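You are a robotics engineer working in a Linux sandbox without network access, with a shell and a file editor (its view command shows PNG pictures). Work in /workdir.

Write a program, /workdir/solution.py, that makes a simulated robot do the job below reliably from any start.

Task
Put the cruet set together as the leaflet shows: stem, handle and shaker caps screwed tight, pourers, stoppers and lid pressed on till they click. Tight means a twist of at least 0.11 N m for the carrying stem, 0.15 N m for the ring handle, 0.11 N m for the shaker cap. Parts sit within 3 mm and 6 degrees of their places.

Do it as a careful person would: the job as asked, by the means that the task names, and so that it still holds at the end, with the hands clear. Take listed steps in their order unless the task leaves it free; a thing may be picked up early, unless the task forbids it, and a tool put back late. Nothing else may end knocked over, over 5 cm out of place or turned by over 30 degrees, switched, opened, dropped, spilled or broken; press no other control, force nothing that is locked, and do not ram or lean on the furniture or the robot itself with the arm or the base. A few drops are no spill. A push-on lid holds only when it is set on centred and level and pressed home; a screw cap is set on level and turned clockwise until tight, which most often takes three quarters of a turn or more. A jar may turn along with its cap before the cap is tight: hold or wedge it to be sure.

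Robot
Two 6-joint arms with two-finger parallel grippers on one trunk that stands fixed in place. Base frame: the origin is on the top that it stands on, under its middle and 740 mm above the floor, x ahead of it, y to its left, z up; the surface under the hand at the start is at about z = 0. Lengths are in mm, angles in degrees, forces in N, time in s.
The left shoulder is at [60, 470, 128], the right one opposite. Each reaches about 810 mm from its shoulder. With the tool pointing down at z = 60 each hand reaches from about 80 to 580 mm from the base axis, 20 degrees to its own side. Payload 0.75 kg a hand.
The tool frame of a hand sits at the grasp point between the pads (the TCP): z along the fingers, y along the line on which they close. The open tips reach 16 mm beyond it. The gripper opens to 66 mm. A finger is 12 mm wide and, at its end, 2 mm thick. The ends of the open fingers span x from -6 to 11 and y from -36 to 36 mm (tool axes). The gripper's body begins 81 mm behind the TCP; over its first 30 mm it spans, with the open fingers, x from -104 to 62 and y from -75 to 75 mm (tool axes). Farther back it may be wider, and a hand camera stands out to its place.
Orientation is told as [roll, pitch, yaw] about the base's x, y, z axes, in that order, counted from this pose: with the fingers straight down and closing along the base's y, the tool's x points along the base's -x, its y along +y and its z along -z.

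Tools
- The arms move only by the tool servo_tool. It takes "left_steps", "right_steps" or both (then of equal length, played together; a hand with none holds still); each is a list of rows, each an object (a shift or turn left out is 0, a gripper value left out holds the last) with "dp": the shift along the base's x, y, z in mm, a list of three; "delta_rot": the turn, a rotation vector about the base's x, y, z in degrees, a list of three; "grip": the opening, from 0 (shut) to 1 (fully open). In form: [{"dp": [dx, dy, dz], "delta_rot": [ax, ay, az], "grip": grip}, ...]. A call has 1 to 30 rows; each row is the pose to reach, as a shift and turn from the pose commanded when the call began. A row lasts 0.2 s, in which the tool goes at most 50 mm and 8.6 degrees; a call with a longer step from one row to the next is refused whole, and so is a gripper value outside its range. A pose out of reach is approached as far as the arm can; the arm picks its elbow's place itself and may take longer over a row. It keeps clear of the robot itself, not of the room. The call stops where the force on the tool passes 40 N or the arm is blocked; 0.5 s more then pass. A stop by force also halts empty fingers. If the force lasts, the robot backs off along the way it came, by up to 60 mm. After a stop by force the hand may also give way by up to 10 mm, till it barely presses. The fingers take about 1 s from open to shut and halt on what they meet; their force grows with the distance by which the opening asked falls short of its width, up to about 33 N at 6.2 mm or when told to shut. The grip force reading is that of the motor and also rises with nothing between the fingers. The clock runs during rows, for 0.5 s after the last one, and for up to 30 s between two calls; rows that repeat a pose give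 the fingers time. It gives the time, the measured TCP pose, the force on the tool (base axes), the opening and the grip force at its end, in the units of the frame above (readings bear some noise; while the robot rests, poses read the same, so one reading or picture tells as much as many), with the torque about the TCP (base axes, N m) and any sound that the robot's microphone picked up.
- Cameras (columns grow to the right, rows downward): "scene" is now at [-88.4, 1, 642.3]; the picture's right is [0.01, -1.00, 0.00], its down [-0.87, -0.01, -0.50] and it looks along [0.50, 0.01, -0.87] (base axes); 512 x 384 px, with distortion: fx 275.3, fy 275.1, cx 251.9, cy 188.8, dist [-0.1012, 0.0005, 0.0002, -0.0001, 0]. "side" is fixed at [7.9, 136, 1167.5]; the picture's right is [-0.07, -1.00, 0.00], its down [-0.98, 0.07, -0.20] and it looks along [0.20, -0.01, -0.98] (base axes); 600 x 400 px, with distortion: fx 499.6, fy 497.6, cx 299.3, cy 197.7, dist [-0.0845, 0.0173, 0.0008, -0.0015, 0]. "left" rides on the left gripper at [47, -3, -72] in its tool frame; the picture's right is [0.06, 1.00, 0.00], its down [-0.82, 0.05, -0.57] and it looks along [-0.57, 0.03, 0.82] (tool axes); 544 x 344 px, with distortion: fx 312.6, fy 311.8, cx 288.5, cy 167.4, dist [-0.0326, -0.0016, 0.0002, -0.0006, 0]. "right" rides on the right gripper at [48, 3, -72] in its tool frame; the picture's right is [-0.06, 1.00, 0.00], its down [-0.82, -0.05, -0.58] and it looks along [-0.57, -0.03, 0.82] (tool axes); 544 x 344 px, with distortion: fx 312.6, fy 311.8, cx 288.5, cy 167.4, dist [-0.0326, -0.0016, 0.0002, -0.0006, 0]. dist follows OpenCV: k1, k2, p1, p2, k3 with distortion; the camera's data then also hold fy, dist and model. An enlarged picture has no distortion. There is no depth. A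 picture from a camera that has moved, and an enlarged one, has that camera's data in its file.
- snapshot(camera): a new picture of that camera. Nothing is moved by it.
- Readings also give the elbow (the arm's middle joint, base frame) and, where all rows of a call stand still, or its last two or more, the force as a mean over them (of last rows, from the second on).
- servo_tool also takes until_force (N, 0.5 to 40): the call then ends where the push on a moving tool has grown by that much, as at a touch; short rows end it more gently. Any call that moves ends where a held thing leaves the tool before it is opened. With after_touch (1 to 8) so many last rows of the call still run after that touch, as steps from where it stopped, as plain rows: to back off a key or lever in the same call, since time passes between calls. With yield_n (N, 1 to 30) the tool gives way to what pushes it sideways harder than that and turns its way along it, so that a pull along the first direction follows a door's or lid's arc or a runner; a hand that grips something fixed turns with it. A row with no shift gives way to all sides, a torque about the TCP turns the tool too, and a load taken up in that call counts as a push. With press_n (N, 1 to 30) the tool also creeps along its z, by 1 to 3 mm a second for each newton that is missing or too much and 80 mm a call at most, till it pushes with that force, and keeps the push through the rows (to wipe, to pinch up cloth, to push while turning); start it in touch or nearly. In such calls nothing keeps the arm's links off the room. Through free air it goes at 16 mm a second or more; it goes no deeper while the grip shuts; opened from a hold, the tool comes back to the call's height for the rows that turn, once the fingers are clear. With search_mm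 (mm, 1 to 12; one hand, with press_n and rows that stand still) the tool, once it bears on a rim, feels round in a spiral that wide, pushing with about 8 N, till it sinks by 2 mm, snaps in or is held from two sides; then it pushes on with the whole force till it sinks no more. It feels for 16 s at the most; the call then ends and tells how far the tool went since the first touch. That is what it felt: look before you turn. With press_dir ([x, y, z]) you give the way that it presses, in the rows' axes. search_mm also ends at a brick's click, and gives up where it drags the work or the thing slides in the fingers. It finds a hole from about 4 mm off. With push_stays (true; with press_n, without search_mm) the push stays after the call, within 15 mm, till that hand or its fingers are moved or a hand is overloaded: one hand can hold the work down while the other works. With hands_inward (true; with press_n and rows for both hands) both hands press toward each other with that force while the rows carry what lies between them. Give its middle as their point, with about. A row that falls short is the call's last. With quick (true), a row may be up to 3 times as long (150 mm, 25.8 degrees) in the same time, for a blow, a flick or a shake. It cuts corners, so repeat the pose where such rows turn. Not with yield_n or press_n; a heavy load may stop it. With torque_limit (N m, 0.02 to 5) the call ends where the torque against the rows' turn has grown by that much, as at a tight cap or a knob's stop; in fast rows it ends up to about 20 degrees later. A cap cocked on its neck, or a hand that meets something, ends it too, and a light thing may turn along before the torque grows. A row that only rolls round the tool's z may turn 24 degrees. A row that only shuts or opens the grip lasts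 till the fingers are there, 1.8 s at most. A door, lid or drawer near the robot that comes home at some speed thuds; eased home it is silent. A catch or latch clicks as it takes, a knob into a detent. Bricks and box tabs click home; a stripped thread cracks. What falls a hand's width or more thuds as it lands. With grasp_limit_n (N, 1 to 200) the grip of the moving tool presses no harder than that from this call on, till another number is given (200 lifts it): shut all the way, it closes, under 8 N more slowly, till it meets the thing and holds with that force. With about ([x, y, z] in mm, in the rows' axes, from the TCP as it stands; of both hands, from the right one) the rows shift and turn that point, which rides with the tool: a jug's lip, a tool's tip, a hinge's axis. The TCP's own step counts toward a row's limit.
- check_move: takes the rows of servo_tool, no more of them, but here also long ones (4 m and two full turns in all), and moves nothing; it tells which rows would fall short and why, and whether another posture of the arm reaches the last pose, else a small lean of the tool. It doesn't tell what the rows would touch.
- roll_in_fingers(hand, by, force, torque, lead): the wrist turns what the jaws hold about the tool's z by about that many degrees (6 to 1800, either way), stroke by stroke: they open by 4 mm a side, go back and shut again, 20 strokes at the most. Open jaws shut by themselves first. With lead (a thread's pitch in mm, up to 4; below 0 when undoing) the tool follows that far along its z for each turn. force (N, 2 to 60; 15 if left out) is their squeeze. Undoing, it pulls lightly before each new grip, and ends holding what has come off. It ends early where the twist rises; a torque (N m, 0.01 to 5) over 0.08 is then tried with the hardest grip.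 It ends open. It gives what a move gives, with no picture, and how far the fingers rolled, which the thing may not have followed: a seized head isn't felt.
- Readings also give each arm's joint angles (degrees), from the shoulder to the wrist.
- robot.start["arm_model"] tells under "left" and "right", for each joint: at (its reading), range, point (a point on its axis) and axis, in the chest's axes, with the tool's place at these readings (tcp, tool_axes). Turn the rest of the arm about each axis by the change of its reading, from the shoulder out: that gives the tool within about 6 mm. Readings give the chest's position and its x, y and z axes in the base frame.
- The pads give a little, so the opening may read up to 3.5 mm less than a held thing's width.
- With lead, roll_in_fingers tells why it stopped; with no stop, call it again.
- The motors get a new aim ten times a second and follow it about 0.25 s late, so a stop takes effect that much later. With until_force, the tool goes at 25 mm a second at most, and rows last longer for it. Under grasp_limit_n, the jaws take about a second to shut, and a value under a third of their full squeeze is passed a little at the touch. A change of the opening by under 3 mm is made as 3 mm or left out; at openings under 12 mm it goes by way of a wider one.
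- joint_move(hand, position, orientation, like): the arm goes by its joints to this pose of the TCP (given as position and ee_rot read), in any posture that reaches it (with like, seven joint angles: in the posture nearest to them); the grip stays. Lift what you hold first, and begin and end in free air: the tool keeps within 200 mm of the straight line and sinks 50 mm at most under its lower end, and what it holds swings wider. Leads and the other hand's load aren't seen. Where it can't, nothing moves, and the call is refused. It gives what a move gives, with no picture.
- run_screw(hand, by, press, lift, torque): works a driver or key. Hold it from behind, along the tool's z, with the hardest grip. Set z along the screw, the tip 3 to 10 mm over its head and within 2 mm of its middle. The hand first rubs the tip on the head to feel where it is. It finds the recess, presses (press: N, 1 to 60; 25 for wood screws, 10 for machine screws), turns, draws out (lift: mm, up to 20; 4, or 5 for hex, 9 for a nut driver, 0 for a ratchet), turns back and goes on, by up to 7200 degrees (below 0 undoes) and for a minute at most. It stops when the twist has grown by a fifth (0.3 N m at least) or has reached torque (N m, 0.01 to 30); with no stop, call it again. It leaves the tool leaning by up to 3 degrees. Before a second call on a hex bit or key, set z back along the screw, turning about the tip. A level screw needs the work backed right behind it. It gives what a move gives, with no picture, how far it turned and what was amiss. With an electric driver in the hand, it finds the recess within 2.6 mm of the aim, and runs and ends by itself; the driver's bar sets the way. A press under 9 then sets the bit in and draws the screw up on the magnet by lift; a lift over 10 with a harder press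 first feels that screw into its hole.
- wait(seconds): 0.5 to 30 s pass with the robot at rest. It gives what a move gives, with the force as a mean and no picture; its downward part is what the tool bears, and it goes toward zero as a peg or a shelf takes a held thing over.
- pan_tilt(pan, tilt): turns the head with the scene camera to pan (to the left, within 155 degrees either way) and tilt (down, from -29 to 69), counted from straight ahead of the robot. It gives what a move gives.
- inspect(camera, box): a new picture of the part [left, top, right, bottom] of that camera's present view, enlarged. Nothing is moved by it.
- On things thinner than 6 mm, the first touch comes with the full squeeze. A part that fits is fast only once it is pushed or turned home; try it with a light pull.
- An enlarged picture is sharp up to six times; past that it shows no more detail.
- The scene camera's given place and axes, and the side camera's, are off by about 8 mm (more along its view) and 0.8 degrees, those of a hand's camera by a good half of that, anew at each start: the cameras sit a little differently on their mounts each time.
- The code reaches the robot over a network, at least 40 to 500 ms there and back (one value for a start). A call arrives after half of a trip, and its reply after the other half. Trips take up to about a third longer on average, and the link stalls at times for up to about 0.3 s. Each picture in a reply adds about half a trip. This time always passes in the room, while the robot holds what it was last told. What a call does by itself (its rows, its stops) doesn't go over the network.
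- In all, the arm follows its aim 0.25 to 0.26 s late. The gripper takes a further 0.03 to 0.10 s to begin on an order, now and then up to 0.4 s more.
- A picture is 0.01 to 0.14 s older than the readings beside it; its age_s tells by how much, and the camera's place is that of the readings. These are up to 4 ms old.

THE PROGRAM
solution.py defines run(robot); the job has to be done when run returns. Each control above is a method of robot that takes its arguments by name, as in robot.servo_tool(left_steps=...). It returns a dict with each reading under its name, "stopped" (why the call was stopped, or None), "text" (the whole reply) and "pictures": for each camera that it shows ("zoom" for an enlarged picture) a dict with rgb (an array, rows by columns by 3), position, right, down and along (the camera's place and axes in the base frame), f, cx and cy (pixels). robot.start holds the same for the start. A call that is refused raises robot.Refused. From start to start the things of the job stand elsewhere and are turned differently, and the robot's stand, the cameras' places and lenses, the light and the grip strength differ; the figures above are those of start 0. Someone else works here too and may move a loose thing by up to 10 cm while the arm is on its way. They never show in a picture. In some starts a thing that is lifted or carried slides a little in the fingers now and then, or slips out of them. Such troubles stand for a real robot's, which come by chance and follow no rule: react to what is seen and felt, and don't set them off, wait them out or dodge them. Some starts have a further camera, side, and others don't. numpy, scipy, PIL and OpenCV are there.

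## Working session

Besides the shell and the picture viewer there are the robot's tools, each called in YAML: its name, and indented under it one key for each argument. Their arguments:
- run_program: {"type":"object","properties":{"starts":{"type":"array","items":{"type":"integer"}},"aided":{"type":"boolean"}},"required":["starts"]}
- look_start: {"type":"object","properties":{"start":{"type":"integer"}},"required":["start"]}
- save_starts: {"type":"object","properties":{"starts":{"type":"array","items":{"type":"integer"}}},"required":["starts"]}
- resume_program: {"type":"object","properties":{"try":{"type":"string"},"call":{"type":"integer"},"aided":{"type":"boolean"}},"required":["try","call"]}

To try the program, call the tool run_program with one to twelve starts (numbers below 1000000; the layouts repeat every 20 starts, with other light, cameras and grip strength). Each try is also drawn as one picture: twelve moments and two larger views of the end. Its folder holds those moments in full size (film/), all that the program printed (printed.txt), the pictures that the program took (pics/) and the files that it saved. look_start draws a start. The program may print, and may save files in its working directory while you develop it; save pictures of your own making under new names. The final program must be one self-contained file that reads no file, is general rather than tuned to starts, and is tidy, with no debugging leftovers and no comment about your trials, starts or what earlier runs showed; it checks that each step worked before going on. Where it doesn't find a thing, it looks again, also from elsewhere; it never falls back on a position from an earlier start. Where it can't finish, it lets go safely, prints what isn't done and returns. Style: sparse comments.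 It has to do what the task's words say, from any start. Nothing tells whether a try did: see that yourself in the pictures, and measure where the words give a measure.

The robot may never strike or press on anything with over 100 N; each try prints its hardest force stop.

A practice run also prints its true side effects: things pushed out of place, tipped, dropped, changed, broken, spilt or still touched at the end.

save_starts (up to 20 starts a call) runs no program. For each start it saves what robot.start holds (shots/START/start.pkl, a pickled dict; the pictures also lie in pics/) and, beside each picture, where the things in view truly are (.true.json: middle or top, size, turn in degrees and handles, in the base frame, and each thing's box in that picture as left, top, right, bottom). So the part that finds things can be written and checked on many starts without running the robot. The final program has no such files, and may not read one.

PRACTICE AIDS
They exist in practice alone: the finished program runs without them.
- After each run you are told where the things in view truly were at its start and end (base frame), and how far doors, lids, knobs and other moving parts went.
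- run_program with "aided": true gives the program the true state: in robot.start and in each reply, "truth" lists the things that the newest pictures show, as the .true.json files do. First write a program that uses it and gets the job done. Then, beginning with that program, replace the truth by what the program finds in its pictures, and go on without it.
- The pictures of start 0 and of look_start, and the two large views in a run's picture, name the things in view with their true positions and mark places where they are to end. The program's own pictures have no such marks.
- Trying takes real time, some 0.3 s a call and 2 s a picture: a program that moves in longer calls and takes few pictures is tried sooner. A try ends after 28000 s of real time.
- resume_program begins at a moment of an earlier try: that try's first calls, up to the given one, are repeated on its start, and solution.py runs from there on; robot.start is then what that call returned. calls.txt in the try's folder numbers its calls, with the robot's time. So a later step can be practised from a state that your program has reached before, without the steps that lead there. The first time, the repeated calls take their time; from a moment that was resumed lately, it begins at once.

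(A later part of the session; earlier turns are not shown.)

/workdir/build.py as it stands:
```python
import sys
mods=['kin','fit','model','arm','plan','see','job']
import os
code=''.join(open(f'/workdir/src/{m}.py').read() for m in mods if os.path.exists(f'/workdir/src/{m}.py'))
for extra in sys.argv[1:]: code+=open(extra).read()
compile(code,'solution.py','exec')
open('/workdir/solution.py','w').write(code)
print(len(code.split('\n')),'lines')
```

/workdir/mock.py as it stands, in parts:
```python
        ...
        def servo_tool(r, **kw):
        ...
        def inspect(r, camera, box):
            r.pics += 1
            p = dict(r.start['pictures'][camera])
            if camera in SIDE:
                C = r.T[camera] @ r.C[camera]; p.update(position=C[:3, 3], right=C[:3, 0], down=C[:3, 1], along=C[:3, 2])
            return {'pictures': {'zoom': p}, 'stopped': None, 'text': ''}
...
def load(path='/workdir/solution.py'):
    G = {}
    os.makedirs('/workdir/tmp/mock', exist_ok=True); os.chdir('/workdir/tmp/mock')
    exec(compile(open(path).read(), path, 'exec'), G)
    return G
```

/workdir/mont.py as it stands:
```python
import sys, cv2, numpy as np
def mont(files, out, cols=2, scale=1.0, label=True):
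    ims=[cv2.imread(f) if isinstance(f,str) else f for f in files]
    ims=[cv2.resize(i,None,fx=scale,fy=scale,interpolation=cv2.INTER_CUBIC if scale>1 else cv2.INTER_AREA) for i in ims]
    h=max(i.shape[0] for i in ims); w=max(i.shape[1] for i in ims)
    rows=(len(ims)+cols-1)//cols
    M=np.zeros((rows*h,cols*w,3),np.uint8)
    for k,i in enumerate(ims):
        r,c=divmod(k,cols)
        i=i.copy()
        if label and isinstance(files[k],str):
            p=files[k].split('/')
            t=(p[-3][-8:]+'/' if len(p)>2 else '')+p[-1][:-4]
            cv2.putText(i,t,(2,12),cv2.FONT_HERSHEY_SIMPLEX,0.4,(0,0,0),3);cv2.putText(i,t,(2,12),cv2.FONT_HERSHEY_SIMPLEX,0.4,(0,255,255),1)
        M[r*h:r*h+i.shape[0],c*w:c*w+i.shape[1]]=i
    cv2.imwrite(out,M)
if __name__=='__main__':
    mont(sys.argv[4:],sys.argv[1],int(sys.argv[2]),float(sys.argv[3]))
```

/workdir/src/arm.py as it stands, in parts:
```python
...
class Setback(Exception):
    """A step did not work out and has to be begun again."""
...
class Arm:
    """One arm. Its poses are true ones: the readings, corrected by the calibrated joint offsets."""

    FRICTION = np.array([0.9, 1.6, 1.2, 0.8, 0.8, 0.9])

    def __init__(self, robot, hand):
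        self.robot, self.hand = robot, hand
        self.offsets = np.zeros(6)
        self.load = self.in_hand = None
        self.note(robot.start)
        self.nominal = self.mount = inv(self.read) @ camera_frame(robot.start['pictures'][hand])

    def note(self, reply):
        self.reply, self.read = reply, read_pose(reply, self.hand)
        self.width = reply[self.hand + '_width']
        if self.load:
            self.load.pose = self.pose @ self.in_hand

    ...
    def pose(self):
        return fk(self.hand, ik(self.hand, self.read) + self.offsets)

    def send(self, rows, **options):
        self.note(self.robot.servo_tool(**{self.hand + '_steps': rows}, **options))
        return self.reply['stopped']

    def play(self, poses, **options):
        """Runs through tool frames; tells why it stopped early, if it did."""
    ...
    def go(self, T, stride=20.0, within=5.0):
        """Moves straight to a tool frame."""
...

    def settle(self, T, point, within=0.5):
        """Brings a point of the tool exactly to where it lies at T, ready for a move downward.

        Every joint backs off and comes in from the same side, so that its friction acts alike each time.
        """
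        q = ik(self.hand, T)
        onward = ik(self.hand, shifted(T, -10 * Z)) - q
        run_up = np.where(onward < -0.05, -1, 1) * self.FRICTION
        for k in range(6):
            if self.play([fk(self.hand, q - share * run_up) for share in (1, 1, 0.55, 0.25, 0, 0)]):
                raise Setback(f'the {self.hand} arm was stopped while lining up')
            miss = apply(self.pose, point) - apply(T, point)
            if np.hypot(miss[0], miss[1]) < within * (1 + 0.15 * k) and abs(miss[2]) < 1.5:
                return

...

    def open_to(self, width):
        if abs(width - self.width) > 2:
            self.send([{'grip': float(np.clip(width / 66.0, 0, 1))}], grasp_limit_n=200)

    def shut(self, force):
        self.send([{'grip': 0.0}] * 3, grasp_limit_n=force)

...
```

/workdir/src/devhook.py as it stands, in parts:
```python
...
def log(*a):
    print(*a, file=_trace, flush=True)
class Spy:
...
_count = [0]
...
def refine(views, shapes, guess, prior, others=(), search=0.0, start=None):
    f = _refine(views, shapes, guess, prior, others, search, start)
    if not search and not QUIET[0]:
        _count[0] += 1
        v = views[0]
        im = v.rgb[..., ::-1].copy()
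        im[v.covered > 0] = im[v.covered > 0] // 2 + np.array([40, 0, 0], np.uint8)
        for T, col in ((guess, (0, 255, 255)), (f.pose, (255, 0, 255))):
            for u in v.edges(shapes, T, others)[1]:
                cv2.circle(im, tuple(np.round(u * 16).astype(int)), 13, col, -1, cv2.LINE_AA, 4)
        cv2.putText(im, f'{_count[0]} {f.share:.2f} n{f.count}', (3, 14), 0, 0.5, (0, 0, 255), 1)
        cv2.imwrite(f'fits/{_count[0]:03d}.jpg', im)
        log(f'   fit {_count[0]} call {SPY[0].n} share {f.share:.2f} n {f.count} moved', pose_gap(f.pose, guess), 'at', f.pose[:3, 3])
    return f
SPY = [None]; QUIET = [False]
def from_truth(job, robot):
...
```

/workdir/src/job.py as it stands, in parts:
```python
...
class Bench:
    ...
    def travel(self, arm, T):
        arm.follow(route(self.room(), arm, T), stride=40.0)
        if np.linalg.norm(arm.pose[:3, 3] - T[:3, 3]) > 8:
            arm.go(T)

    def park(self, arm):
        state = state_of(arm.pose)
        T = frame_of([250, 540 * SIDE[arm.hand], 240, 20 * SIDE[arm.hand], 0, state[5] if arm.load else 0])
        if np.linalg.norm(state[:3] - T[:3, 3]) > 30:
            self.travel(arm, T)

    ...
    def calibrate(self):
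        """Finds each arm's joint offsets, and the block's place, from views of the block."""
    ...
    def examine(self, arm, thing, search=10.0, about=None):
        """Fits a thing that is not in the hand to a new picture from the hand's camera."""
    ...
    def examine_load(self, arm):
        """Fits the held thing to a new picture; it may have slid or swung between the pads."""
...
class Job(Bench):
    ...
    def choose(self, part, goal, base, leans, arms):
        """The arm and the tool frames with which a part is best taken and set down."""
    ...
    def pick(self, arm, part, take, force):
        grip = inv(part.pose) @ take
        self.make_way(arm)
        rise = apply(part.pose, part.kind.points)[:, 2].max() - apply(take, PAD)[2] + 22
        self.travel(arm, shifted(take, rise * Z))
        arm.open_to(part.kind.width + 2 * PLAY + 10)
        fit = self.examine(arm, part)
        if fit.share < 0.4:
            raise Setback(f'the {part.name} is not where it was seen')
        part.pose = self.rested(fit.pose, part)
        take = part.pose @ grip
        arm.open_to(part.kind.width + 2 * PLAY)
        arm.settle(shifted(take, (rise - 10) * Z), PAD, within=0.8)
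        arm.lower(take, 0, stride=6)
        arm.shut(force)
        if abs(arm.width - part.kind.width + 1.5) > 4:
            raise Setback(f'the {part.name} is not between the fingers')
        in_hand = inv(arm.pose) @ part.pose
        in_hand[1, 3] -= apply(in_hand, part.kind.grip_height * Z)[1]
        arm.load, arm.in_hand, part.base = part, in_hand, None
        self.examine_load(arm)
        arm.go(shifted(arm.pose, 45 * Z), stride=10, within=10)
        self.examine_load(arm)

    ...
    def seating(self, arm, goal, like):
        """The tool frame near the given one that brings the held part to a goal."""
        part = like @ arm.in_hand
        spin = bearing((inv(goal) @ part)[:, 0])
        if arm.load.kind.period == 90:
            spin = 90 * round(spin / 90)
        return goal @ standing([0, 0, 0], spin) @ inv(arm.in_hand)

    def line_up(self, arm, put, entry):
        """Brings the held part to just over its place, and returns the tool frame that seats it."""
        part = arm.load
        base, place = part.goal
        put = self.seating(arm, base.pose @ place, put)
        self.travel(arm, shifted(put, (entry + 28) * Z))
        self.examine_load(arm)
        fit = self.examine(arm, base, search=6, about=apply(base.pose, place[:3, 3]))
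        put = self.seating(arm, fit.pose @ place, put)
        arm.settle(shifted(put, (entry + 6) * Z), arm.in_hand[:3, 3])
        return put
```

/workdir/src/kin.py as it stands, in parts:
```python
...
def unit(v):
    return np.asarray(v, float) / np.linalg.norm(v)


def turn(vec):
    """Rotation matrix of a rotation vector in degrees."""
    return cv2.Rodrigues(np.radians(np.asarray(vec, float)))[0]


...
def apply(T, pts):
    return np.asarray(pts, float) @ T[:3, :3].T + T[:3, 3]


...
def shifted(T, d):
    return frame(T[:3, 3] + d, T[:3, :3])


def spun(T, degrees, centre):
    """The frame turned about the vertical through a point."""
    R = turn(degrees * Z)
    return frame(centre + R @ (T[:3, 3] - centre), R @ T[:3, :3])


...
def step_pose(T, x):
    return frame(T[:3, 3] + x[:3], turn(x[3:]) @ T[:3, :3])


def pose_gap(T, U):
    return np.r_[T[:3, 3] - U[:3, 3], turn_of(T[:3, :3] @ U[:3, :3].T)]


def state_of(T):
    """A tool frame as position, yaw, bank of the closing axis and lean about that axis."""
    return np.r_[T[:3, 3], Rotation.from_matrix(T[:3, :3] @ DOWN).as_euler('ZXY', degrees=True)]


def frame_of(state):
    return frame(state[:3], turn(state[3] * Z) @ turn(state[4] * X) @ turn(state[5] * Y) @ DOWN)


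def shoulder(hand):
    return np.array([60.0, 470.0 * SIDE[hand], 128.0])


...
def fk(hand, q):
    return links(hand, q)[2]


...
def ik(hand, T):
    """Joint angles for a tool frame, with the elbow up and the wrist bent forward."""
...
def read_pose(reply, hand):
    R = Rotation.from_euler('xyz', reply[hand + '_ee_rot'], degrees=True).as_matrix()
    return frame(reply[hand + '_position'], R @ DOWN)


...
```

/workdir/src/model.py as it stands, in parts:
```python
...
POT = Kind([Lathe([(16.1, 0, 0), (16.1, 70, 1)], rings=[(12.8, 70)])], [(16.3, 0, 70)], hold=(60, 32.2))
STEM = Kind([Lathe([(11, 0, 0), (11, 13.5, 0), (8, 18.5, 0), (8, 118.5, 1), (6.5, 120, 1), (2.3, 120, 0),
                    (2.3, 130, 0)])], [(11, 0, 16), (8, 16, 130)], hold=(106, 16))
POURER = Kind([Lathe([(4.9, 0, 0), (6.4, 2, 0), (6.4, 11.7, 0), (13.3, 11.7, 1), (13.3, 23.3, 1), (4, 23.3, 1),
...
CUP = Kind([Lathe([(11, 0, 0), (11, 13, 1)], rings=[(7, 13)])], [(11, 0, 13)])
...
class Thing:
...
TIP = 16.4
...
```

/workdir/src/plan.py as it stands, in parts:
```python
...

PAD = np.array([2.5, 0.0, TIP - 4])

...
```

```bash
cd /workdir/runs/009_start0 && cat trace.txt; python3 ../../mont.py ../../tmp/a.png 3 1 $(ls pics/*zoom.png | tail -5)
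```

```text
   part [254.74 -26.25  52.31] [-0.   -0.01  1.  ] goal [254.95 -27.44  32.16]
#1 t=122.8 servo_tool left n=5 [] {'press_n': 5, 'press_dir': [0, 0, -1]} -> p=[258.3, -27.0, 161.1] r=[1.6, -4.1, -72.1] F=[6.3, -12.5, 8.4] M=[0.19, 0.07, -0.06] w=15.0 g=22.1 
   part [255.99 -29.97  45.14] [-0.01  0.01  1.  ] goal [254.95 -27.44  32.16]
#2 t=124.3 servo_tool left n=5 [] {'press_n': 5, 'press_dir': [0, 0, -1]} -> p=[258.4, -27.1, 161.1] r=[1.7, -4.4, -72.1] F=[5.9, -12.8, 7.9] M=[0.17, 0.05, -0.07] w=15.0 g=21.2 
   part [256.47 -30.58  45.14] [-0.01  0.02  1.  ] goal [254.95 -27.44  32.16]
   fit 1 call 3 share 0.75 n 158 moved [-0.49  1.4  -1.93  0.61  0.16 -0.03] at [255.12 -29.83  43.53]
   part [255.12 -29.83  43.53] [-0.01  0.01  1.  ] goal [254.45 -25.99  30.27]
#5 t=141.8 servo_tool left n=5 [] {'press_n': 8, 'press_dir': [0, 0, -1], 'search_mm': 4} -> p=[262.7, -30.6, 151.0] r=[1.4, -7.3, -71.8] F=[-3.1, 6.7, 10.0] M=[-0.02, 0.04, -0.01] w=14.8 g=20.7 
     TEXT the left tool went since the first touch: [4.2, -3.4, -9.9]
   part [261.71 -38.55  33.38] [-0.02  0.06  1.  ] goal [254.45 -25.99  30.27]
#7 t=148.2 servo_tool left n=18 [[5.8, -1.7, -0.7], [2.4, 1.8, -71.7]] {'press_n': 5, 'press_dir': [0, 0, -1], 'torque_limit': 0.15} -> p=[257.9, -28.4, 140.0] r=[-1.8, -4.7, -143.4] F=[-13.0, 22.0, 8.7] M=[-0.14, -0.11, 0.22] w=15.0 g=21.2 
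   part [251.44 -31.85  22.88] [0.04 0.01 1.  ] goal [254.45 -25.99  30.27]
#8 t=152.6 servo_tool left n=18 [[-2.7, -4.3, 0.8], [2.2, 1.7, -71.5]] {'press_n': 5, 'press_dir': [0, 0, -1], 'torque_limit': 0.15} -> p=[267.2, -30.8, 127.1] r=[-3.2, -6.8, 146.2] F=[-8.0, 16.7, 5.4] M=[-0.14, 0.02, 0.09] w=14.8 g=21.1 
   part [261.53 -30.64   9.27] [ 0.04 -0.03  1.  ] goal [254.45 -25.99  30.27]
   fit 2 call 10 share 0.40 n 155 moved [-3.41  1.19  1.57  0.41  1.76  0.28] at [256.77 -28.65  10.99]
   part [256.77 -28.65  10.99] [ 0.07 -0.04  1.  ] goal [256.44 -29.12  31.6 ]
```

View /workdir/tmp/a.png

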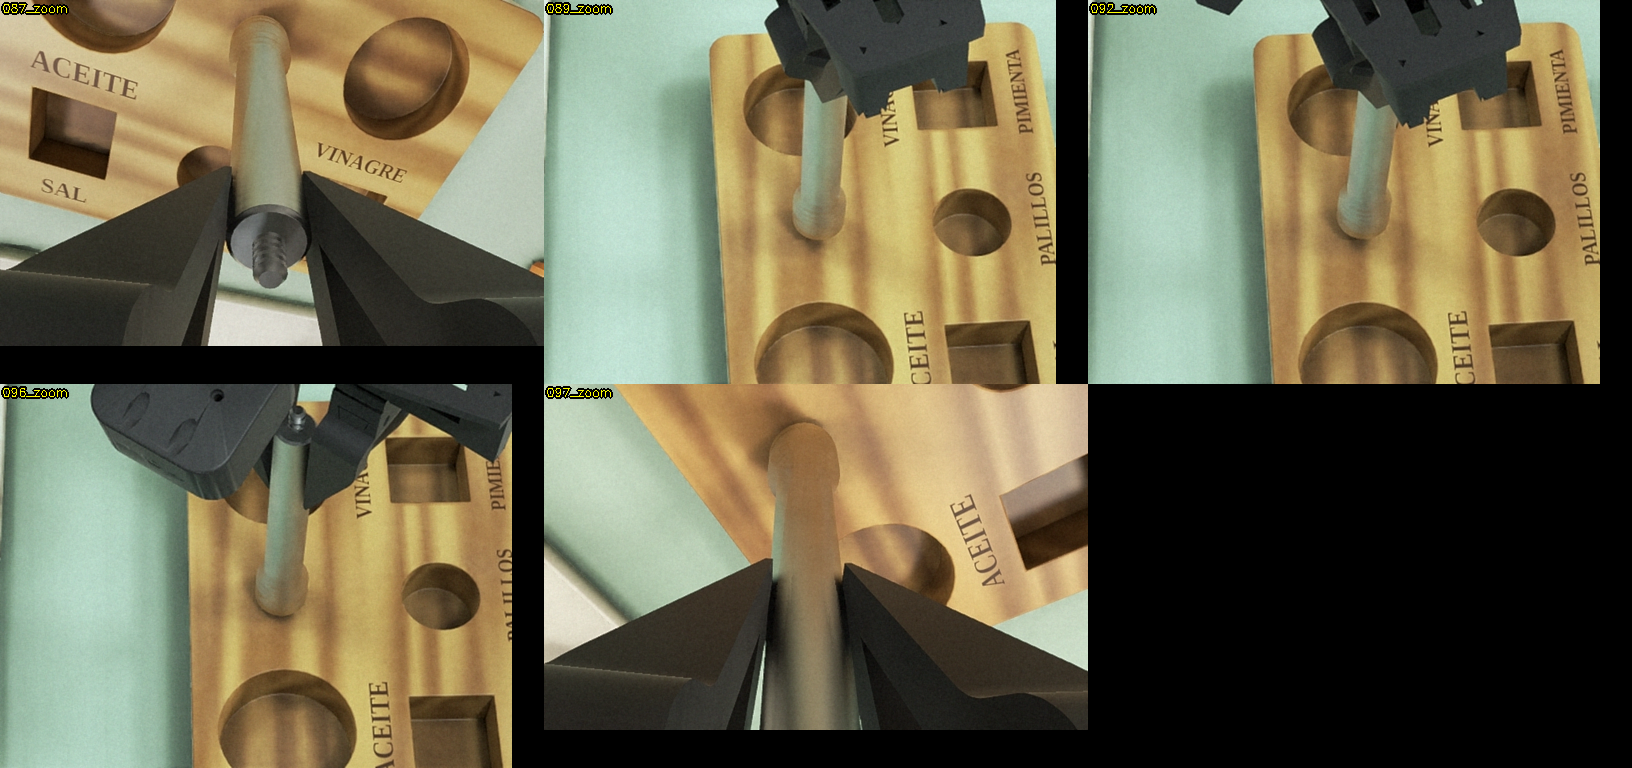

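```bash
cd /workdir && cat >> src/devhook.py <<'E'
def true_state(robot, *names):
    r = robot.inspect(camera='scene', box=[130, 110, 400, 260])
    tr = r.get('truth') or []
    if tr and isinstance(tr[0], list): tr = tr[0]
    log('     TRUE', *[(t['name'], *[v for k, v in t.items() if k not in ('name', 'box', 'size')]) for t in tr if any(n in t['name'] for n in names)])
E
cat > exp/e7.py <<'E'
def run(robot):
    robot = SPY[0] = Spy(robot)
    S=pickle.load(open('/workdir/runs/007_start0/state.pkl','rb'))
    job=Job(robot)
    for a,s in zip(job.arms,S): a.offsets,a.mount,a.nominal,a.in_hand=s
    job.block.pose,put=S[2:]; arm=job.arms[0]; part=arm.load=job.parts['stem']; arm.note(robot.start)
    def say(): log('   part',part.pose[:3,3],part.pose[:3,2]); true_state(robot,'stem','block')
    arm.shut(200)
    for k in range(7):
        arm.send([{'dp':[0,0,-1.5]},{'dp':[0,0,-3]},{'dp':[0,0,-3]}]); say()
    for s,n in ((1,2),(-1,3)):
      for k in range(n):
        T=arm.pose; c=apply(T,PAD)
        arm.play([spun(T,s*5*i,c) for i in range(1,16)],torque_limit=0.2); say()
E
python3 build.py src/devhook.py exp/e7.py
```

```text
1128 lines
```

resume_program:
  try: "007_start0"
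  call: 65
  aided: true

```text
start 0: the program ran to its end; ended at 150 s after 25 calls; force stops 0; side effects: cruet stem is still touched; picture: runs/010_start0/film.png
truly, at the start (base frame, mm): cruet block middle [259.0, -60.0, 23.0], turned 4.0 degrees; oil cruet middle [357.0, 249.0, 57.0], turned -87.0 degrees; vinegar cruet middle [376.0, -329.0, 50.0], turned -82.0 degrees; salt shaker middle [197.0, 257.0, 35.0], turned -87.0 degrees; pepper shaker middle [220.0, -367.0, 35.0], turned -82.0 degrees; toothpick pot middle [203.0, 135.0, 39.0], turned -87.0 degrees; carrying stem middle [377.0, 145.0, 69.0], turned -87.0 degrees; ring handle middle [377.0, -228.0, 34.0], turned -82.0 degrees; oil pourer middle [277.0, 260.0, 24.0], turned -87.0 degrees; oil stopper middle [280.0, 200.0, 15.0], turned -87.0 degrees; vinegar pourer middle [277.0, -315.0, 17.0], turned -122.0 degrees; vinegar stopper middle [320.0, -310.0, 12.0], turned 105.0 degrees; shaker cap middle [200.0, 197.0, 11.0], turned -87.0 degrees; shaker cap middle [212.0, -308.0, 11.0], turned -82.0 degrees; toothpick lid middle [203.0, -247.0, 14.0], turned -82.0 degrees; parts tray middle [285.0, 201.0, 9.0], turned -87.0 degrees
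truly, at the end (base frame, mm): cruet block middle [259.0, -60.0, 23.0], turned 4.0 degrees; oil cruet middle [357.0, 249.0, 57.0], turned -87.0 degrees; vinegar cruet middle [376.0, -329.0, 50.0], turned -82.0 degrees; salt shaker middle [196.0, 257.0, 35.0], turned -87.0 degrees; pepper shaker middle [220.0, -367.0, 35.0], turned -82.0 degrees; toothpick pot middle [202.0, 135.0, 39.0], turned -87.0 degrees; carrying stem middle [251.0, -24.0, 111.0], turned -137.0 degrees; ring handle middle [377.0, -228.0, 34.0], turned -82.0 degrees; oil pourer middle [276.0, 261.0, 24.0], turned -87.0 degrees; oil stopper middle [279.0, 201.0, 15.0], turned -87.0 degrees; vinegar pourer middle [277.0, -315.0, 17.0], turned -122.0 degrees; vinegar stopper middle [320.0, -310.0, 12.0], turned 105.0 degrees; shaker cap middle [199.0, 197.0, 11.0], turned -87.0 degrees; shaker cap middle [212.0, -308.0, 11.0], turned -82.0 degrees; toothpick lid middle [203.0, -247.0, 14.0], turned -82.0 degrees; parts tray middle [284.0, 201.0, 9.0], turned -87.0 degrees
```

```bash
cd /workdir/runs/010_start0 && cat trace.txt | cut -c1-230
```

```text
#1 t=122.4 servo_tool left n=3 [0.0] {'grasp_limit_n': 200} -> p=[257.7, -25.8, 168.6] r=[1.6, -3.0, -72.1] F=[0.2, 1.1, -2.7] M=[0.11, -0.02, -0.03] w=15.0 g=21.8 
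#2 t=123.5 servo_tool left n=3 [[0, 0, -3]]  -> p=[258.7, -27.8, 168.6] r=[1.6, -3.7, -72.1] F=[5.3, -12.0, 2.8] M=[0.12, -0.01, -0.03] w=15.0 g=21.4 
   part [256.16 -29.99  52.63] [-0.01  0.01  1.  ]
     TRUE ('cruet block', [259.0, -60.0, 23.0], 4.0, 0, [0.0, 46.0]) ('carrying stem', [256.0, -26.0, 118.0], -67.0, 1, [53.0, 184.0])
#4 t=124.9 servo_tool left n=3 [[0, 0, -3]]  -> p=[258.2, -26.7, 162.6] r=[1.6, -3.2, -72.1] F=[6.0, -15.9, 2.7] M=[0.14, -0.01, -0.1] w=15.0 g=21.5 
   part [255.32 -27.93  46.62] [-0. -0.  1.]
     TRUE ('cruet block', [259.0, -60.0, 23.0], 4.0, 0, [0.0, 46.0]) ('carrying stem', [255.0, -25.0, 112.0], -67.0, 1, [47.0, 178.0])
#6 t=126.2 servo_tool left n=3 [[0, 0, -3]]  -> p=[258.3, -27.4, 162.0] r=[1.6, -3.4, -72.1] F=[4.6, -13.5, 3.1] M=[0.13, -0.03, -0.06] w=15.0 g=21.5 
   part [255.55 -29.02  46.02] [-0.  0.  1.]
     TRUE ('cruet block', [259.0, -60.0, 23.0], 4.0, 0, [0.0, 46.0]) ('carrying stem', [255.0, -26.0, 112.0], -67.0, 1, [46.0, 177.0])
#8 t=127.5 servo_tool left n=3 [[0, 0, -3]]  -> p=[258.2, -27.7, 161.3] r=[1.6, -3.7, -72.1] F=[5.5, -14.0, 5.3] M=[0.21, 0.05, -0.09] w=15.0 g=21.7 
   part [255.64 -29.89  45.33] [-0.01  0.01  1.  ]
     TRUE ('cruet block', [259.0, -60.0, 23.0], 4.0, 0, [0.0, 46.0]) ('carrying stem', [255.0, -26.0, 111.0], -67.0, 1, [46.0, 176.0])
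#10 t=128.9 servo_tool left n=3 [[0, 0, -3]]  -> p=[258.3, -28.0, 161.3] r=[1.6, -4.2, -72.1] F=[5.3, -12.7, 8.6] M=[0.21, 0.06, -0.03] w=15.0 g=21.4 
   part [256.05 -31.16  45.34] [-0.01  0.02  1.  ]
     TRUE ('cruet block', [259.0, -60.0, 23.0], 4.0, 0, [0.0, 46.0]) ('carrying stem', [255.0, -26.0, 111.0], -67.0, 1, [46.0, 176.0])
#12 t=130.2 servo_tool left n=3 [[0, 0, -3]]  -> p=[258.6, -28.1, 161.3] r=[1.7, -4.5, -72.1] F=[5.7, -11.7, 8.2] M=[0.19, 0.04, -0.08] w=15.0 g=21.4 
   part [256.74 -31.77  45.35] [-0.01  0.02  1.  ]
     TRUE ('cruet block', [259.0, -60.0, 23.0], 4.0, 0, [0.0, 46.0]) ('carrying stem', [255.0, -26.0, 111.0], -67.0, 0, [46.0, 176.0])
#14 t=131.5 servo_tool left n=3 [[0, 0, -3]]  -> p=[258.3, -27.6, 161.3] r=[1.7, -4.8, -72.1] F=[2.3, -2.2, 4.5] M=[0.05, 0.02, -0.06] w=15.0 g=21.9 
   part [256.62 -31.85  45.36] [-0.01  0.02  1.  ]
     TRUE ('cruet block', [259.0, -60.0, 23.0], 4.0, 0, [0.0, 46.0]) ('carrying stem', [255.0, -26.0, 111.0], -66.0, 1, [46.0, 176.0])
#16 t=135.3 servo_tool left n=15 [[0.8, 1.2, 0.9], [-2.5, -1.7, 75.1]] {'torque_limit': 0.2} -> p=[259.1, -23.4, 162.1] r=[1.3, -8.0, 2.9] F=[-4.3, 14.7, -0.6] M=[-0.08, 0.05, -0.12] w=15.0 g=21.6 
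   part [258.91 -23.96  45.2 ] [-0.04 -0.02  1.  ]
     TRUE ('cruet block', [259.0, -60.0, 23.0], 4.0, 0, [0.0, 46.0]) ('carrying stem', [256.0, -23.0, 111.0], 9.0, 2, [46.0, 177.0])
#18 t=139.1 servo_tool left n=15 [[-1.3, 1.1, -0.2], [-2.4, -1.6, 75.2]] {'torque_limit': 0.2} -> p=[253.1, -25.8, 162.3] r=[-2.0, -8.6, 78.1] F=[0.2, -0.1, 6.7] M=[0.08, -0.02, -0.06] w=15.0 g=21.6 
   part [251.04 -23.55  45.51] [-0.01 -0.06  1.  ]
     TRUE ('cruet block', [259.0, -60.0, 23.0], 4.0, 0, [0.0, 46.0]) ('carrying stem', [252.0, -25.0, 111.0], 84.0, 4, [45.0, 177.0])
#20 t=142.8 servo_tool left n=15 [[1.4, -0.8, 0.1], [2.5, 1.5, -75.3]] {'torque_limit': 0.2} -> p=[255.8, -26.9, 161.9] r=[1.6, -8.2, 2.9] F=[4.0, -11.1, 9.3] M=[0.26, -0.02, 0.09] w=15.0 g=21.4 
   part [255.98 -26.76  44.98] [-0.04 -0.02  1.  ]
     TRUE ('cruet block', [259.0, -60.0, 23.0], 4.0, 0, [0.0, 46.0]) ('carrying stem', [254.0, -25.0, 111.0], 11.0, 4, [45.0, 177.0])
#22 t=146.6 servo_tool left n=15 [[-0.9, -0.9, -0.9], [2.6, 1.6, -75.1]] {'torque_limit': 0.2} -> p=[256.1, -27.3, 160.6] r=[1.9, -5.3, -72.3] F=[4.8, -11.0, 8.4] M=[0.11, -0.07, 0.07] w=15.0 g=21.8 
   part [255.09 -32.36  44.68] [-0.02  0.03  1.  ]
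     TRUE ('cruet block', [259.0, -60.0, 23.0], 4.0, 0, [0.0, 46.0]) ('carrying stem', [254.0, -27.0, 111.0], -64.0, 2, [46.0, 177.0])
#24 t=150.3 servo_tool left n=15 [[-1.6, 0.5, -0.6], [2.5, 1.8, -74.8]] {'torque_limit': 0.2} -> p=[252.3, -26.3, 160.0] r=[-1.5, -3.9, -147.0] F=[-3.2, 6.4, 1.6] M=[0.03, -0.14, 0.1] w=14.8 g=20.8 
   part [246.45 -30.03  44.66] [0.04 0.01 1.  ]
     TRUE ('cruet block', [259.0, -60.0, 23.0], 4.0, 0, [0.0, 46.0]) ('carrying stem', [251.0, -24.0, 111.0], -137.0, 1, [46.0, 176.0])
```

```bash
cd /workdir && cat > exp/e8.py <<'E'
def run(robot):
    h='left'; r=robot.start
    C=read_pose(r,h)
    def mv(rows,**kw):
        nonlocal C,r
        r=robot.servo_tool(left_steps=[{'dp':[float(v) for v in d]} for d in rows],**kw); C=shifted(C,rows[-1])
        T=read_pose(r,h); g=pose_gap(T,C); u=unit(np.r_[(C[:3,3]-shoulder(h))[:2],0]); t=np.cross(Z,u)
        return np.r_[g[:3]@u,g[:3]@t,g[2],g[3:]@t,g[3:]@u]
    def series(tag,rows,n,**kw):
        out=np.array([mv(rows,**kw) for k in range(n)]); log(tag,'sd',out.std(0)); 
        for k,nm in enumerate(('rad','tan','z','pitch')): log('   ',nm,out[:,k].round(1))
    mv([20*Z,40*Z,40*Z])
    for place in (0,1):
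        series('cycle',[z*Z for z in (10,20,20,15,10,5,0,0)],12)
        series('tiny',[-.01*Z]*2,6)
        series('longhold',[z*Z for z in (10,20,20,15,10,5,0,0,0,0,0,0,0,0,0,0)],6)
        series('down2',[-2*Z]*2,10)
        mv([(40*Y+8*Z)*k for k in (1,2,3,4,4)])
E
python3 build.py src/devhook.py exp/e8.py
```

```text
1132 lines
```

resume_program:
  try: "007_start0"
  call: 65

```text
start 0: the program ran to its end; ended at 256 s after 71 calls; force stops 0; side effects: cruet stem is still touched; picture: runs/011_start0/film.png
truly, at the start (base frame, mm): cruet block middle [259.0, -60.0, 23.0], turned 4.0 degrees; oil cruet middle [357.0, 249.0, 57.0], turned -87.0 degrees; vinegar cruet middle [376.0, -329.0, 50.0], turned -82.0 degrees; salt shaker middle [197.0, 257.0, 35.0], turned -87.0 degrees; pepper shaker middle [220.0, -367.0, 35.0], turned -82.0 degrees; toothpick pot middle [203.0, 135.0, 39.0], turned -87.0 degrees; carrying stem middle [377.0, 145.0, 69.0], turned -87.0 degrees; ring handle middle [377.0, -228.0, 34.0], turned -82.0 degrees; oil pourer middle [277.0, 260.0, 24.0], turned -87.0 degrees; oil stopper middle [280.0, 200.0, 15.0], turned -87.0 degrees; vinegar pourer middle [277.0, -315.0, 17.0], turned -122.0 degrees; vinegar stopper middle [320.0, -310.0, 12.0], turned 105.0 degrees; shaker cap middle [200.0, 197.0, 11.0], turned -87.0 degrees; shaker cap middle [212.0, -308.0, 11.0], turned -82.0 degrees; toothpick lid middle [203.0, -247.0, 14.0], turned -82.0 degrees; parts tray middle [285.0, 201.0, 9.0], turned -87.0 degrees
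truly, at the end (base frame, mm): cruet block middle [259.0, -60.0, 23.0], turned 4.0 degrees; oil cruet middle [357.0, 249.0, 57.0], turned -87.0 degrees; vinegar cruet middle [376.0, -329.0, 50.0], turned -82.0 degrees; salt shaker middle [196.0, 257.0, 35.0], turned -87.0 degrees; pepper shaker middle [220.0, -367.0, 35.0], turned -82.0 degrees; toothpick pot middle [202.0, 135.0, 39.0], turned -87.0 degrees; carrying stem middle [254.0, 287.0, 194.0], turned -66.0 degrees; ring handle middle [377.0, -228.0, 34.0], turned -82.0 degrees; oil pourer middle [276.0, 261.0, 24.0], turned -87.0 degrees; oil stopper middle [279.0, 201.0, 15.0], turned -87.0 degrees; vinegar pourer middle [277.0, -315.0, 17.0], turned -122.0 degrees; vinegar stopper middle [320.0, -310.0, 12.0], turned 105.0 degrees; shaker cap middle [199.0, 197.0, 11.0], turned -87.0 degrees; shaker cap middle [212.0, -308.0, 11.0], turned -82.0 degrees; toothpick lid middle [203.0, -247.0, 14.0], turned -82.0 degrees; parts tray middle [284.0, 201.0, 9.0], turned -87.0 degrees
```

```bash
cd /workdir/runs/011_start0 && cat trace.txt | cut -c1-230
```

```text
cycle sd [0.69 0.48 0.67 0.05 0.  ]
    rad [3.6 3.1 4.4 3.4 5.2 3.8 5.  3.2 3.3 3.3 4.1 3.3]
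    tan [-0.2 -0.1 -0.5 -0.6 -0.9 -0.9 -1.3 -1.1 -1.4 -1.5 -1.6 -1.3]
    z [ 0.3 -2.  -1.8 -1.7 -2.  -0.7 -0.9 -2.2 -1.5 -1.2 -1.8 -1.5]
    pitch [-0.2 -0.2 -0.2 -0.3 -0.2 -0.2 -0.2 -0.2 -0.3 -0.3 -0.3 -0.3]
tiny sd [0.12 0.23 0.21 0.   0.  ]
    rad [3.1 3.1 3.  2.9 2.9 2.8]
    tan [-1.4 -1.4 -1.5 -1.6 -1.9 -2. ]
    z [-1.3 -1.2 -1.1 -1.  -0.9 -0.6]
    pitch [-0.3 -0.3 -0.3 -0.3 -0.3 -0.3]
longhold sd [0.53 0.13 0.37 0.05 0.  ]
    rad [3.9 4.2 4.3 2.9 3.3 4.3]
    tan [-2.1 -2.4 -2.5 -2.4 -2.4 -2.5]
    z [-2.1 -1.2 -1.3 -1.8 -1.4 -2.1]
    pitch [-0.3 -0.2 -0.2 -0.2 -0.3 -0.3]
down2 sd [0.57 0.12 0.55 0.08 0.01]
    rad [3.9 4.3 3.7 4.3 3.5 3.8 3.4 3.  2.4 3.1]
    tan [-2.5 -2.6 -2.7 -2.4 -2.3 -2.5 -2.5 -2.5 -2.4 -2.3]
    z [-1.8 -1.8 -1.9 -0.4 -2.1 -2.1 -0.8 -1.7 -1.3 -1.1]
    pitch [-0.2 -0.2 -0.2 -0.4 -0.2 -0.2 -0.3 -0.2 -0.3 -0.4]
cycle sd [0.38 0.23 0.8  0.15 0.04]
    rad [2.6 2.4 2.3 1.8 1.8 1.8 2.4 1.3 2.6 1.9 1.8 2. ]
    tan [-4.1 -3.8 -3.7 -3.8 -3.6 -3.8 -3.5 -3.5 -3.4 -3.4 -3.3 -3.3]
    z [ 9.7 10.9  9.8 11.1 11.2 10.2 12.  10.  11.9 11.1  9.8 11.5]
    pitch [-1.  -1.1 -1.  -1.  -1.  -1.  -1.3 -1.  -1.4 -1.2 -1.2 -1.3]
tiny sd [0.15 0.02 0.09 0.   0.  ]
    rad [2.  1.9 1.8 1.7 1.7 1.6]
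    tan [-3.3 -3.3 -3.3 -3.3 -3.3 -3.2]
    z [11.4 11.3 11.3 11.2 11.1 11.1]
    pitch [-1.2 -1.2 -1.2 -1.2 -1.2 -1.2]
longhold sd [0.33 0.05 0.7  0.1  0.02]
    rad [1.4 1.3 0.9 1.2 1.2 0.5]
    tan [-3.3 -3.2 -3.2 -3.1 -3.3 -3.2]
    z [12.7 12.1 10.9 12.8 12.5 11.4]
    pitch [-1.3 -1.3 -1.1 -1.3 -1.3 -1.1]
down2 sd [0.25 0.05 0.68 0.1  0.02]
    rad [0.8 0.8 0.6 0.7 1.  1.3 1.4 1.1 0.8 0.8]
    tan [-3.1 -3.3 -3.1 -3.1 -3.2 -3.1 -3.1 -3.1 -3.1 -3.1]
    z [11.7 12.2 11.5 12.3 12.4 12.9 13.  13.5 13.7 12.9]
    pitch [-1.2 -1.2 -1.2 -1.3 -1.4 -1.4 -1.5 -1.3 -1.4 -1.4]
```

```bash
cd /workdir && cat > exp/e9.py <<'E'
def run(robot):
    h='left'; arm=Arm(Spy(robot),h); arm.robot=robot
    rng=np.random.default_rng(1); P=np.array([0,0,55.])
    def rows(kind,T):
        q=ik(h,T); on=ik(h,shifted(T,-10*Z))-q; sg=np.where(on<-.05,-1,1)
        sh=(.6,1,1,.65,.3,0,0)
        if kind=='A': return [shifted(T,15*s*Z) for s in sh]
        if kind=='B': return [fk(h,ik(h,shifted(T,15*s*Z))-s*np.array([.9,0,0,0,0,0])) for s in sh]
        if kind=='C': return [fk(h,q-s*sg*np.maximum(1.5*abs(on),[.9,1.6,1.2,.7,.8,.8])) for s in sh]
    for pos in ([250,-30,190],[250,60,160],[280,260,200]):
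        T0=frame_of([*pos,-70,0,0]); arm.go(T0); u=unit(np.r_[(T0[:3,3]-shoulder(h))[:2],0]); t=np.cross(Z,u)
        for kind in 'ABC':
            out=[]
            for trial in range(5):
                T=step_pose(T0,np.r_[rng.uniform(-3,3,3),rng.uniform(-.5,.5,3)]); e=[]
                for g in (1,1,.6):
                    aim=step_pose(arm.pose,g*pose_gap(T,arm.pose))
                    arm.play(rows(kind,aim)); d=apply(arm.pose,P)-apply(T,P); e+=[d@u,d@t]
                arm.play([shifted(arm.pose,-z*Z) for z in (3,6,6)]); d=apply(arm.pose,P)-apply(T,P); e+=[d@u,d@t,d[2]+6]
                out.append(e)
            out=np.array(out); log(pos,kind,'rms',np.sqrt((out**2).mean(0)),'final mean',out.mean(0)[-3:])
E
python3 build.py src/devhook.py exp/e9.py
```

```text
1135 lines
```

resume_program:
  try: "007_start0"
  call: 57

```text
start 0: the program ran to its end; ended at 443 s after 185 calls; force stops 0; side effects: cruet stem is still touched; picture: runs/012_start0/film.png
truly, at the start (base frame, mm): cruet block middle [259.0, -60.0, 23.0], turned 4.0 degrees; oil cruet middle [357.0, 249.0, 57.0], turned -87.0 degrees; vinegar cruet middle [376.0, -329.0, 50.0], turned -82.0 degrees; salt shaker middle [197.0, 257.0, 35.0], turned -87.0 degrees; pepper shaker middle [220.0, -367.0, 35.0], turned -82.0 degrees; toothpick pot middle [203.0, 135.0, 39.0], turned -87.0 degrees; carrying stem middle [377.0, 145.0, 69.0], turned -87.0 degrees; ring handle middle [377.0, -228.0, 34.0], turned -82.0 degrees; oil pourer middle [277.0, 260.0, 24.0], turned -87.0 degrees; oil stopper middle [280.0, 200.0, 15.0], turned -87.0 degrees; vinegar pourer middle [277.0, -315.0, 17.0], turned -122.0 degrees; vinegar stopper middle [320.0, -310.0, 12.0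], turned 105.0 degrees; shaker cap middle [200.0, 197.0, 11.0], turned -87.0 degrees; shaker cap middle [212.0, -308.0, 11.0], turned -82.0 degrees; toothpick lid middle [203.0, -247.0, 14.0], turned -82.0 degrees; parts tray middle [285.0, 201.0, 9.0], turned -87.0 degrees
truly, at the end (base frame, mm): cruet block middle [259.0, -60.0, 23.0], turned 4.0 degrees; oil cruet middle [357.0, 249.0, 57.0], turned -87.0 degrees; vinegar cruet middle [376.0, -329.0, 50.0], turned -82.0 degrees; salt shaker middle [196.0, 257.0, 35.0], turned -87.0 degrees; pepper shaker middle [220.0, -367.0, 35.0], turned -82.0 degrees; toothpick pot middle [202.0, 135.0, 39.0], turned -87.0 degrees; carrying stem middle [274.0, 258.0, 140.0], turned -63.0 degrees; ring handle middle [377.0, -228.0, 34.0], turned -82.0 degrees; oil pourer middle [276.0, 261.0, 24.0], turned -87.0 degrees; oil stopper middle [279.0, 201.0, 15.0], turned -87.0 degrees; vinegar pourer middle [277.0, -315.0, 17.0], turned -122.0 degrees; vinegar stopper middle [320.0, -310.0, 12.0], turned 105.0 degrees; shaker cap middle [199.0, 197.0, 11.0], turned -87.0 degrees; shaker cap middle [212.0, -308.0, 11.0], turned -82.0 degrees; toothpick lid middle [203.0, -247.0, 14.0], turned -82.0 degrees; parts tray middle [284.0, 201.0, 9.0], turned -87.0 degrees
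```

```bash
cd /workdir/runs/012_start0 && cat trace.txt | cut -c1-230
```

```text
[250, -30, 190] A rms [1.26 3.23 1.   1.31 0.92 1.37 0.61 1.36 0.87] final mean [-0.07 -0.41 -0.01]
[250, -30, 190] B rms [0.85 2.52 0.82 0.95 0.6  0.71 0.78 0.79 1.23] final mean [-0.39 -0.42 -0.33]
[250, -30, 190] C rms [0.77 1.66 1.16 0.94 0.65 0.86 0.42 0.86 1.05] final mean [ 0.08  0.24 -0.29]
[250, 60, 160] A rms [1.37 2.54 0.84 1.22 0.54 0.84 0.69 0.77 1.71] final mean [-0.4   0.39  0.3 ]
[250, 60, 160] B rms [0.66 0.74 0.51 1.23 0.6  0.43 0.56 0.53 1.63] final mean [-0.49 -0.12  0.61]
[250, 60, 160] C rms [1.27 1.13 0.35 0.79 0.82 1.01 0.81 1.06 1.08] final mean [ 0.65 -0.23  0.45]
[280, 260, 200] A rms [0.69 1.78 0.7  1.66 0.76 0.8  1.12 0.88 1.33] final mean [-0.85  0.32  0.38]
[280, 260, 200] B rms [1.14 1.5  1.16 0.99 0.79 0.62 0.8  0.53 1.76] final mean [0.44 0.11 1.23]
[280, 260, 200] C rms [0.97 1.61 0.78 1.57 0.61 0.84 0.4  1.   1.15] final mean [-0.17 -0.72 -0.76]
```

```bash
cd /workdir && df -h . | tail -1 && python3 - <<'E'
s=open('src/arm.py').read()
a=s.index("    def settle("); b=s.index("    def open_to(")
s=s[:a]+'''    def settle(self, T, point, within=0.6):
        """Brings a point of the tool exactly to where it lies at T, ready for a move downward.

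        It comes in from above and from one side every time, so that the joints' friction acts alike.
        """
        for k, gain in enumerate((1, 1, 0.7, 0.6, 0.6, 0.6, 0.6)):
            aim = step_pose(self.pose, gain * pose_gap(T, self.pose))
            run_up = [fk(self.hand, ik(self.hand, shifted(aim, 12 * share * Z)) - [0.9 * share, 0, 0, 0, 0, 0])
                      for share in (0.6, 1, 1, 0.65, 0.3, 0, 0)]
            if self.play(run_up):
                raise Setback(f'the {self.hand} arm was stopped while lining up')
            miss = apply(self.pose, point) - apply(T, point)
            if k and np.hypot(miss[0], miss[1]) < within * (1 + 0.1 * k) and abs(miss[2]) < 1.5:
                return

    def lower(self, drop, stride=4.0, **options):
        here, n = self.pose, int(abs(drop) / stride) + 1
        return self.play([shifted(here, -drop * min(k, n) / n * Z) for k in range(1, n + 2)], **options)

'''+s[b:]
s=s.replace("    FRICTION = np.array([0.9, 1.6, 1.2, 0.8, 0.8, 0.9])\n\n","")
open('src/arm.py','w').write(s)
s=open('src/model.py').read()
s=s.replace("""(8, 118.5, 1), (6.5, 120, 1), (2.3, 120, 0),
                    (2.3, 130, 0)])], [(11, 0, 16), (8, 16, 130)], hold=(106, 16))""","""(8, 119, 1), (2.3, 119, 0), (2.3, 129, 0)])],
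            [(11, 0, 16), (8, 16, 130)], hold=(52, 16))""")
open('src/model.py','w').write(s)
s=open('src/plan.py').read()
s=s.replace("PAD = np.array([2.5, 0.0, TIP - 4])","PAD = np.array([1.5, 0.0, TIP - 4])")
open('src/plan.py','w').write(s)
s=open('src/job.py').read()
s=s.replace("""        arm.settle(shifted(take, (rise - 10) * Z), PAD, within=0.8)
        arm.lower(take, 0, stride=6)
""","""        arm.settle(shifted(take, (rise - 10) * Z), PAD, within=1.2)
        if rise > 45:
            arm.lower(rise - 20, stride=10)
            arm.settle(shifted(take, 6 * Z), PAD, within=0.8)
        arm.lower(arm.pose[2, 3] - take[2, 3], stride=6)
""")
a=s.index("    def line_up(")
s=s[:a]+'''    def line_up(self, arm, put, entry):
        """Carries the held part over its place, and returns the tool frame that seats it."""
        base, place = arm.load.goal
        put = self.seating(arm, base.pose @ place, put)
        self.travel(arm, shifted(put, (entry + 28) * Z))
        self.examine_load(arm)
        fit = self.examine(arm, base, search=6, about=apply(base.pose, place[:3, 3]))
        return self.seating(arm, fit.pose @ place, put)

    def enter(self, arm, put, entry):
        """Feels the held part into the mouth of its place; entry is the mouth's height over the seat."""
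        foot = arm.in_hand[:3, 3]
        for k in range(12):
            nudge = 0.9 * np.sqrt(max(k - 1, 0) / 2) * turn(137.5 * k * Z) @ X
            arm.settle(shifted(put, nudge + (entry + 4) * Z), foot)
            arm.lower(arm.pose[2, 3] - put[2, 3] - entry + 6.5, stride=3)
            log('   peck', k, nudge[:2], apply(arm.pose, foot) - apply(put, foot)); true_state(self.robot, arm.load.name, 'block')
            if apply(arm.pose, foot)[2] < apply(put, foot)[2] + entry - 3:
                return
            arm.lower(-10)
'''
open('src/job.py','w').write(s)
s=open('src/devhook.py').read()
s=s.replace("        log(f'   fit {_count[0]}","""        kinds = {k: g for k, g in globals().items() if isinstance(g, Kind) and g.shapes is shapes}
        pickle.dump(dict(jpg=cv2.imencode('.jpg', v.rgb, [cv2.IMWRITE_JPEG_QUALITY, 97, cv2.IMWRITE_JPEG_SAMPLING_FACTOR, cv2.IMWRITE_JPEG_SAMPLING_FACTOR_444])[1], f=v.f, centre=v.centre, camera=v.camera, covered=cv2.imencode('.png', v.covered)[1], kind=list(kinds), guess=guess, prior=prior, pose=f.pose, share=f.share,
                         others=[([k for k, g in globals().items() if isinstance(g, Kind) and g.shapes is o][0], T) for o, T in others]), open(f'fits/{_count[0]:03d}.pkl', 'wb'))
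        log(f'   fit {_count[0]} {list(kinds)[0] if kinds else ""}""")
s+='''
def checkpoint(job, tag, **more):
    name = lambda t: t and t.name
    S = dict(arms=[(a.offsets, a.mount, a.nominal, a.in_hand, name(a.load)) for a in job.arms], trays=job.trays, cups=[c.pose for c in job.cups], block=job.block.pose,
             parts={n: (p.pose, name(p.base), p.place) for n, p in job.parts.items()}, more=more)
    pickle.dump(S, open(f'cp_{tag}.pkl', 'wb')); log('CHECKPOINT', tag, 'call', SPY[0].n)
def restore(robot, path, n=0):
    job = Job(robot); S = pickle.load(open('/workdir/runs/' + path + '.pkl', 'rb')); get = lambda n: n and job.parts.get(n, job.block)
    job.trays = S['trays']; job.block.pose = S['block']; robot.n = n
    for T in S['cups']: job.cups.append(Thing('cup', CUP)); job.cups[-1].pose = T
    for n, (T, b, pl) in S['parts'].items(): p = job.parts[n]; p.pose, p.base, p.place = T, get(b), pl
    for a, s in zip(job.arms, S['arms']): a.offsets, a.mount, a.nominal, a.in_hand = s[:4]; a.load = get(s[4])
    return job, S['more']
'''
open('src/devhook.py','w').write(s)
E
cat > exp/e10.py <<'E'
def run(robot):
    robot = SPY[0] = Spy(robot)
    job = Job(robot); from_truth(job, robot)
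    QUIET[0]=True; job.park(job.arms[1]); job.calibrate(); QUIET[0]=False
    checkpoint(job,'cal')
    part = job.parts['stem']; base, place = part.goal
    cost, arm, take, put = job.choose(part, base.pose @ place, base, [(l, (l / 3) ** 2) for l in (0, 5, -5, 10, -10, 15, -15, 20, -20)], job.arms)
    log('plan', cost, arm.hand, state_of(take), state_of(put))
    job.pick(arm, part, take, 200)
    put = job.line_up(arm, put, 14)
    job.enter(arm, put, 14)
    checkpoint(job,'in',put=put)
    for k in range(3):
        arm.lower(4); log('   part', part.pose[:3,3]); true_state(robot,'stem','block')
    for k in range(3):
        r=robot.roll_in_fingers(hand=arm.hand,by=360,force=20,torque=0.16,lead=1.0); true_state(robot,'stem','block')
E
python3 build.py src/devhook.py exp/e10.py
```

```text
/dev/vda        252G  1.7G   80G   2% /
1153 lines
```

run_program:
  starts: [0]
  aided: true

```text
start 0: the program ran to its end; ended at 288 s after 83 calls; force stops 0; side effects: cruet stem is still touched; picture: runs/013_start0/film.png
truly, at the start (base frame, mm): cruet block middle [259.0, -60.0, 23.0], turned 4.0 degrees; oil cruet middle [357.0, 249.0, 57.0], turned -87.0 degrees; vinegar cruet middle [376.0, -329.0, 50.0], turned -82.0 degrees; salt shaker middle [197.0, 257.0, 35.0], turned -87.0 degrees; pepper shaker middle [220.0, -367.0, 35.0], turned -82.0 degrees; toothpick pot middle [203.0, 135.0, 39.0], turned -87.0 degrees; carrying stem middle [377.0, 145.0, 69.0], turned -87.0 degrees; ring handle middle [377.0, -228.0, 34.0], turned -82.0 degrees; oil pourer middle [277.0, 260.0, 24.0], turned -87.0 degrees; oil stopper middle [280.0, 200.0, 15.0], turned -87.0 degrees; vinegar pourer middle [277.0, -315.0, 17.0], turned -122.0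 degrees; vinegar stopper middle [320.0, -310.0, 12.0], turned 105.0 degrees; shaker cap middle [200.0, 197.0, 11.0], turned -87.0 degrees; shaker cap middle [212.0, -308.0, 11.0], turned -82.0 degrees; toothpick lid middle [203.0, -247.0, 14.0], turned -82.0 degrees; parts tray middle [285.0, 201.0, 9.0], turned -87.0 degrees
truly, at the end (base frame, mm): cruet block middle [258.0, -59.0, 23.0], turned 5.0 degrees; oil cruet middle [354.0, 253.0, 57.0], turned -87.0 degrees; vinegar cruet middle [376.0, -329.0, 50.0], turned -82.0 degrees; salt shaker middle [193.0, 260.0, 35.0], turned -87.0 degrees; pepper shaker middle [220.0, -367.0, 35.0], turned -82.0 degrees; toothpick pot middle [199.0, 138.0, 39.0], turned -87.0 degrees; carrying stem middle [255.0, -23.0, 104.0], turned -152.0 degrees; ring handle middle [377.0, -228.0, 34.0], turned -82.0 degrees; oil pourer middle [273.0, 264.0, 24.0], turned -87.0 degrees; oil stopper middle [276.0, 204.0, 15.0], turned -87.0 degrees; vinegar pourer middle [277.0, -315.0, 17.0], turned -122.0 degrees; vinegar stopper middle [320.0, -310.0, 12.0], turned 105.0 degrees; shaker cap middle [196.0, 200.0, 11.0], turned -87.0 degrees; shaker cap middle [212.0, -308.0, 11.0], turned -82.0 degrees; toothpick lid middle [203.0, -247.0, 14.0], turned -82.0 degrees; parts tray middle [281.0, 204.0, 9.0], turned -87.0 degrees
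```

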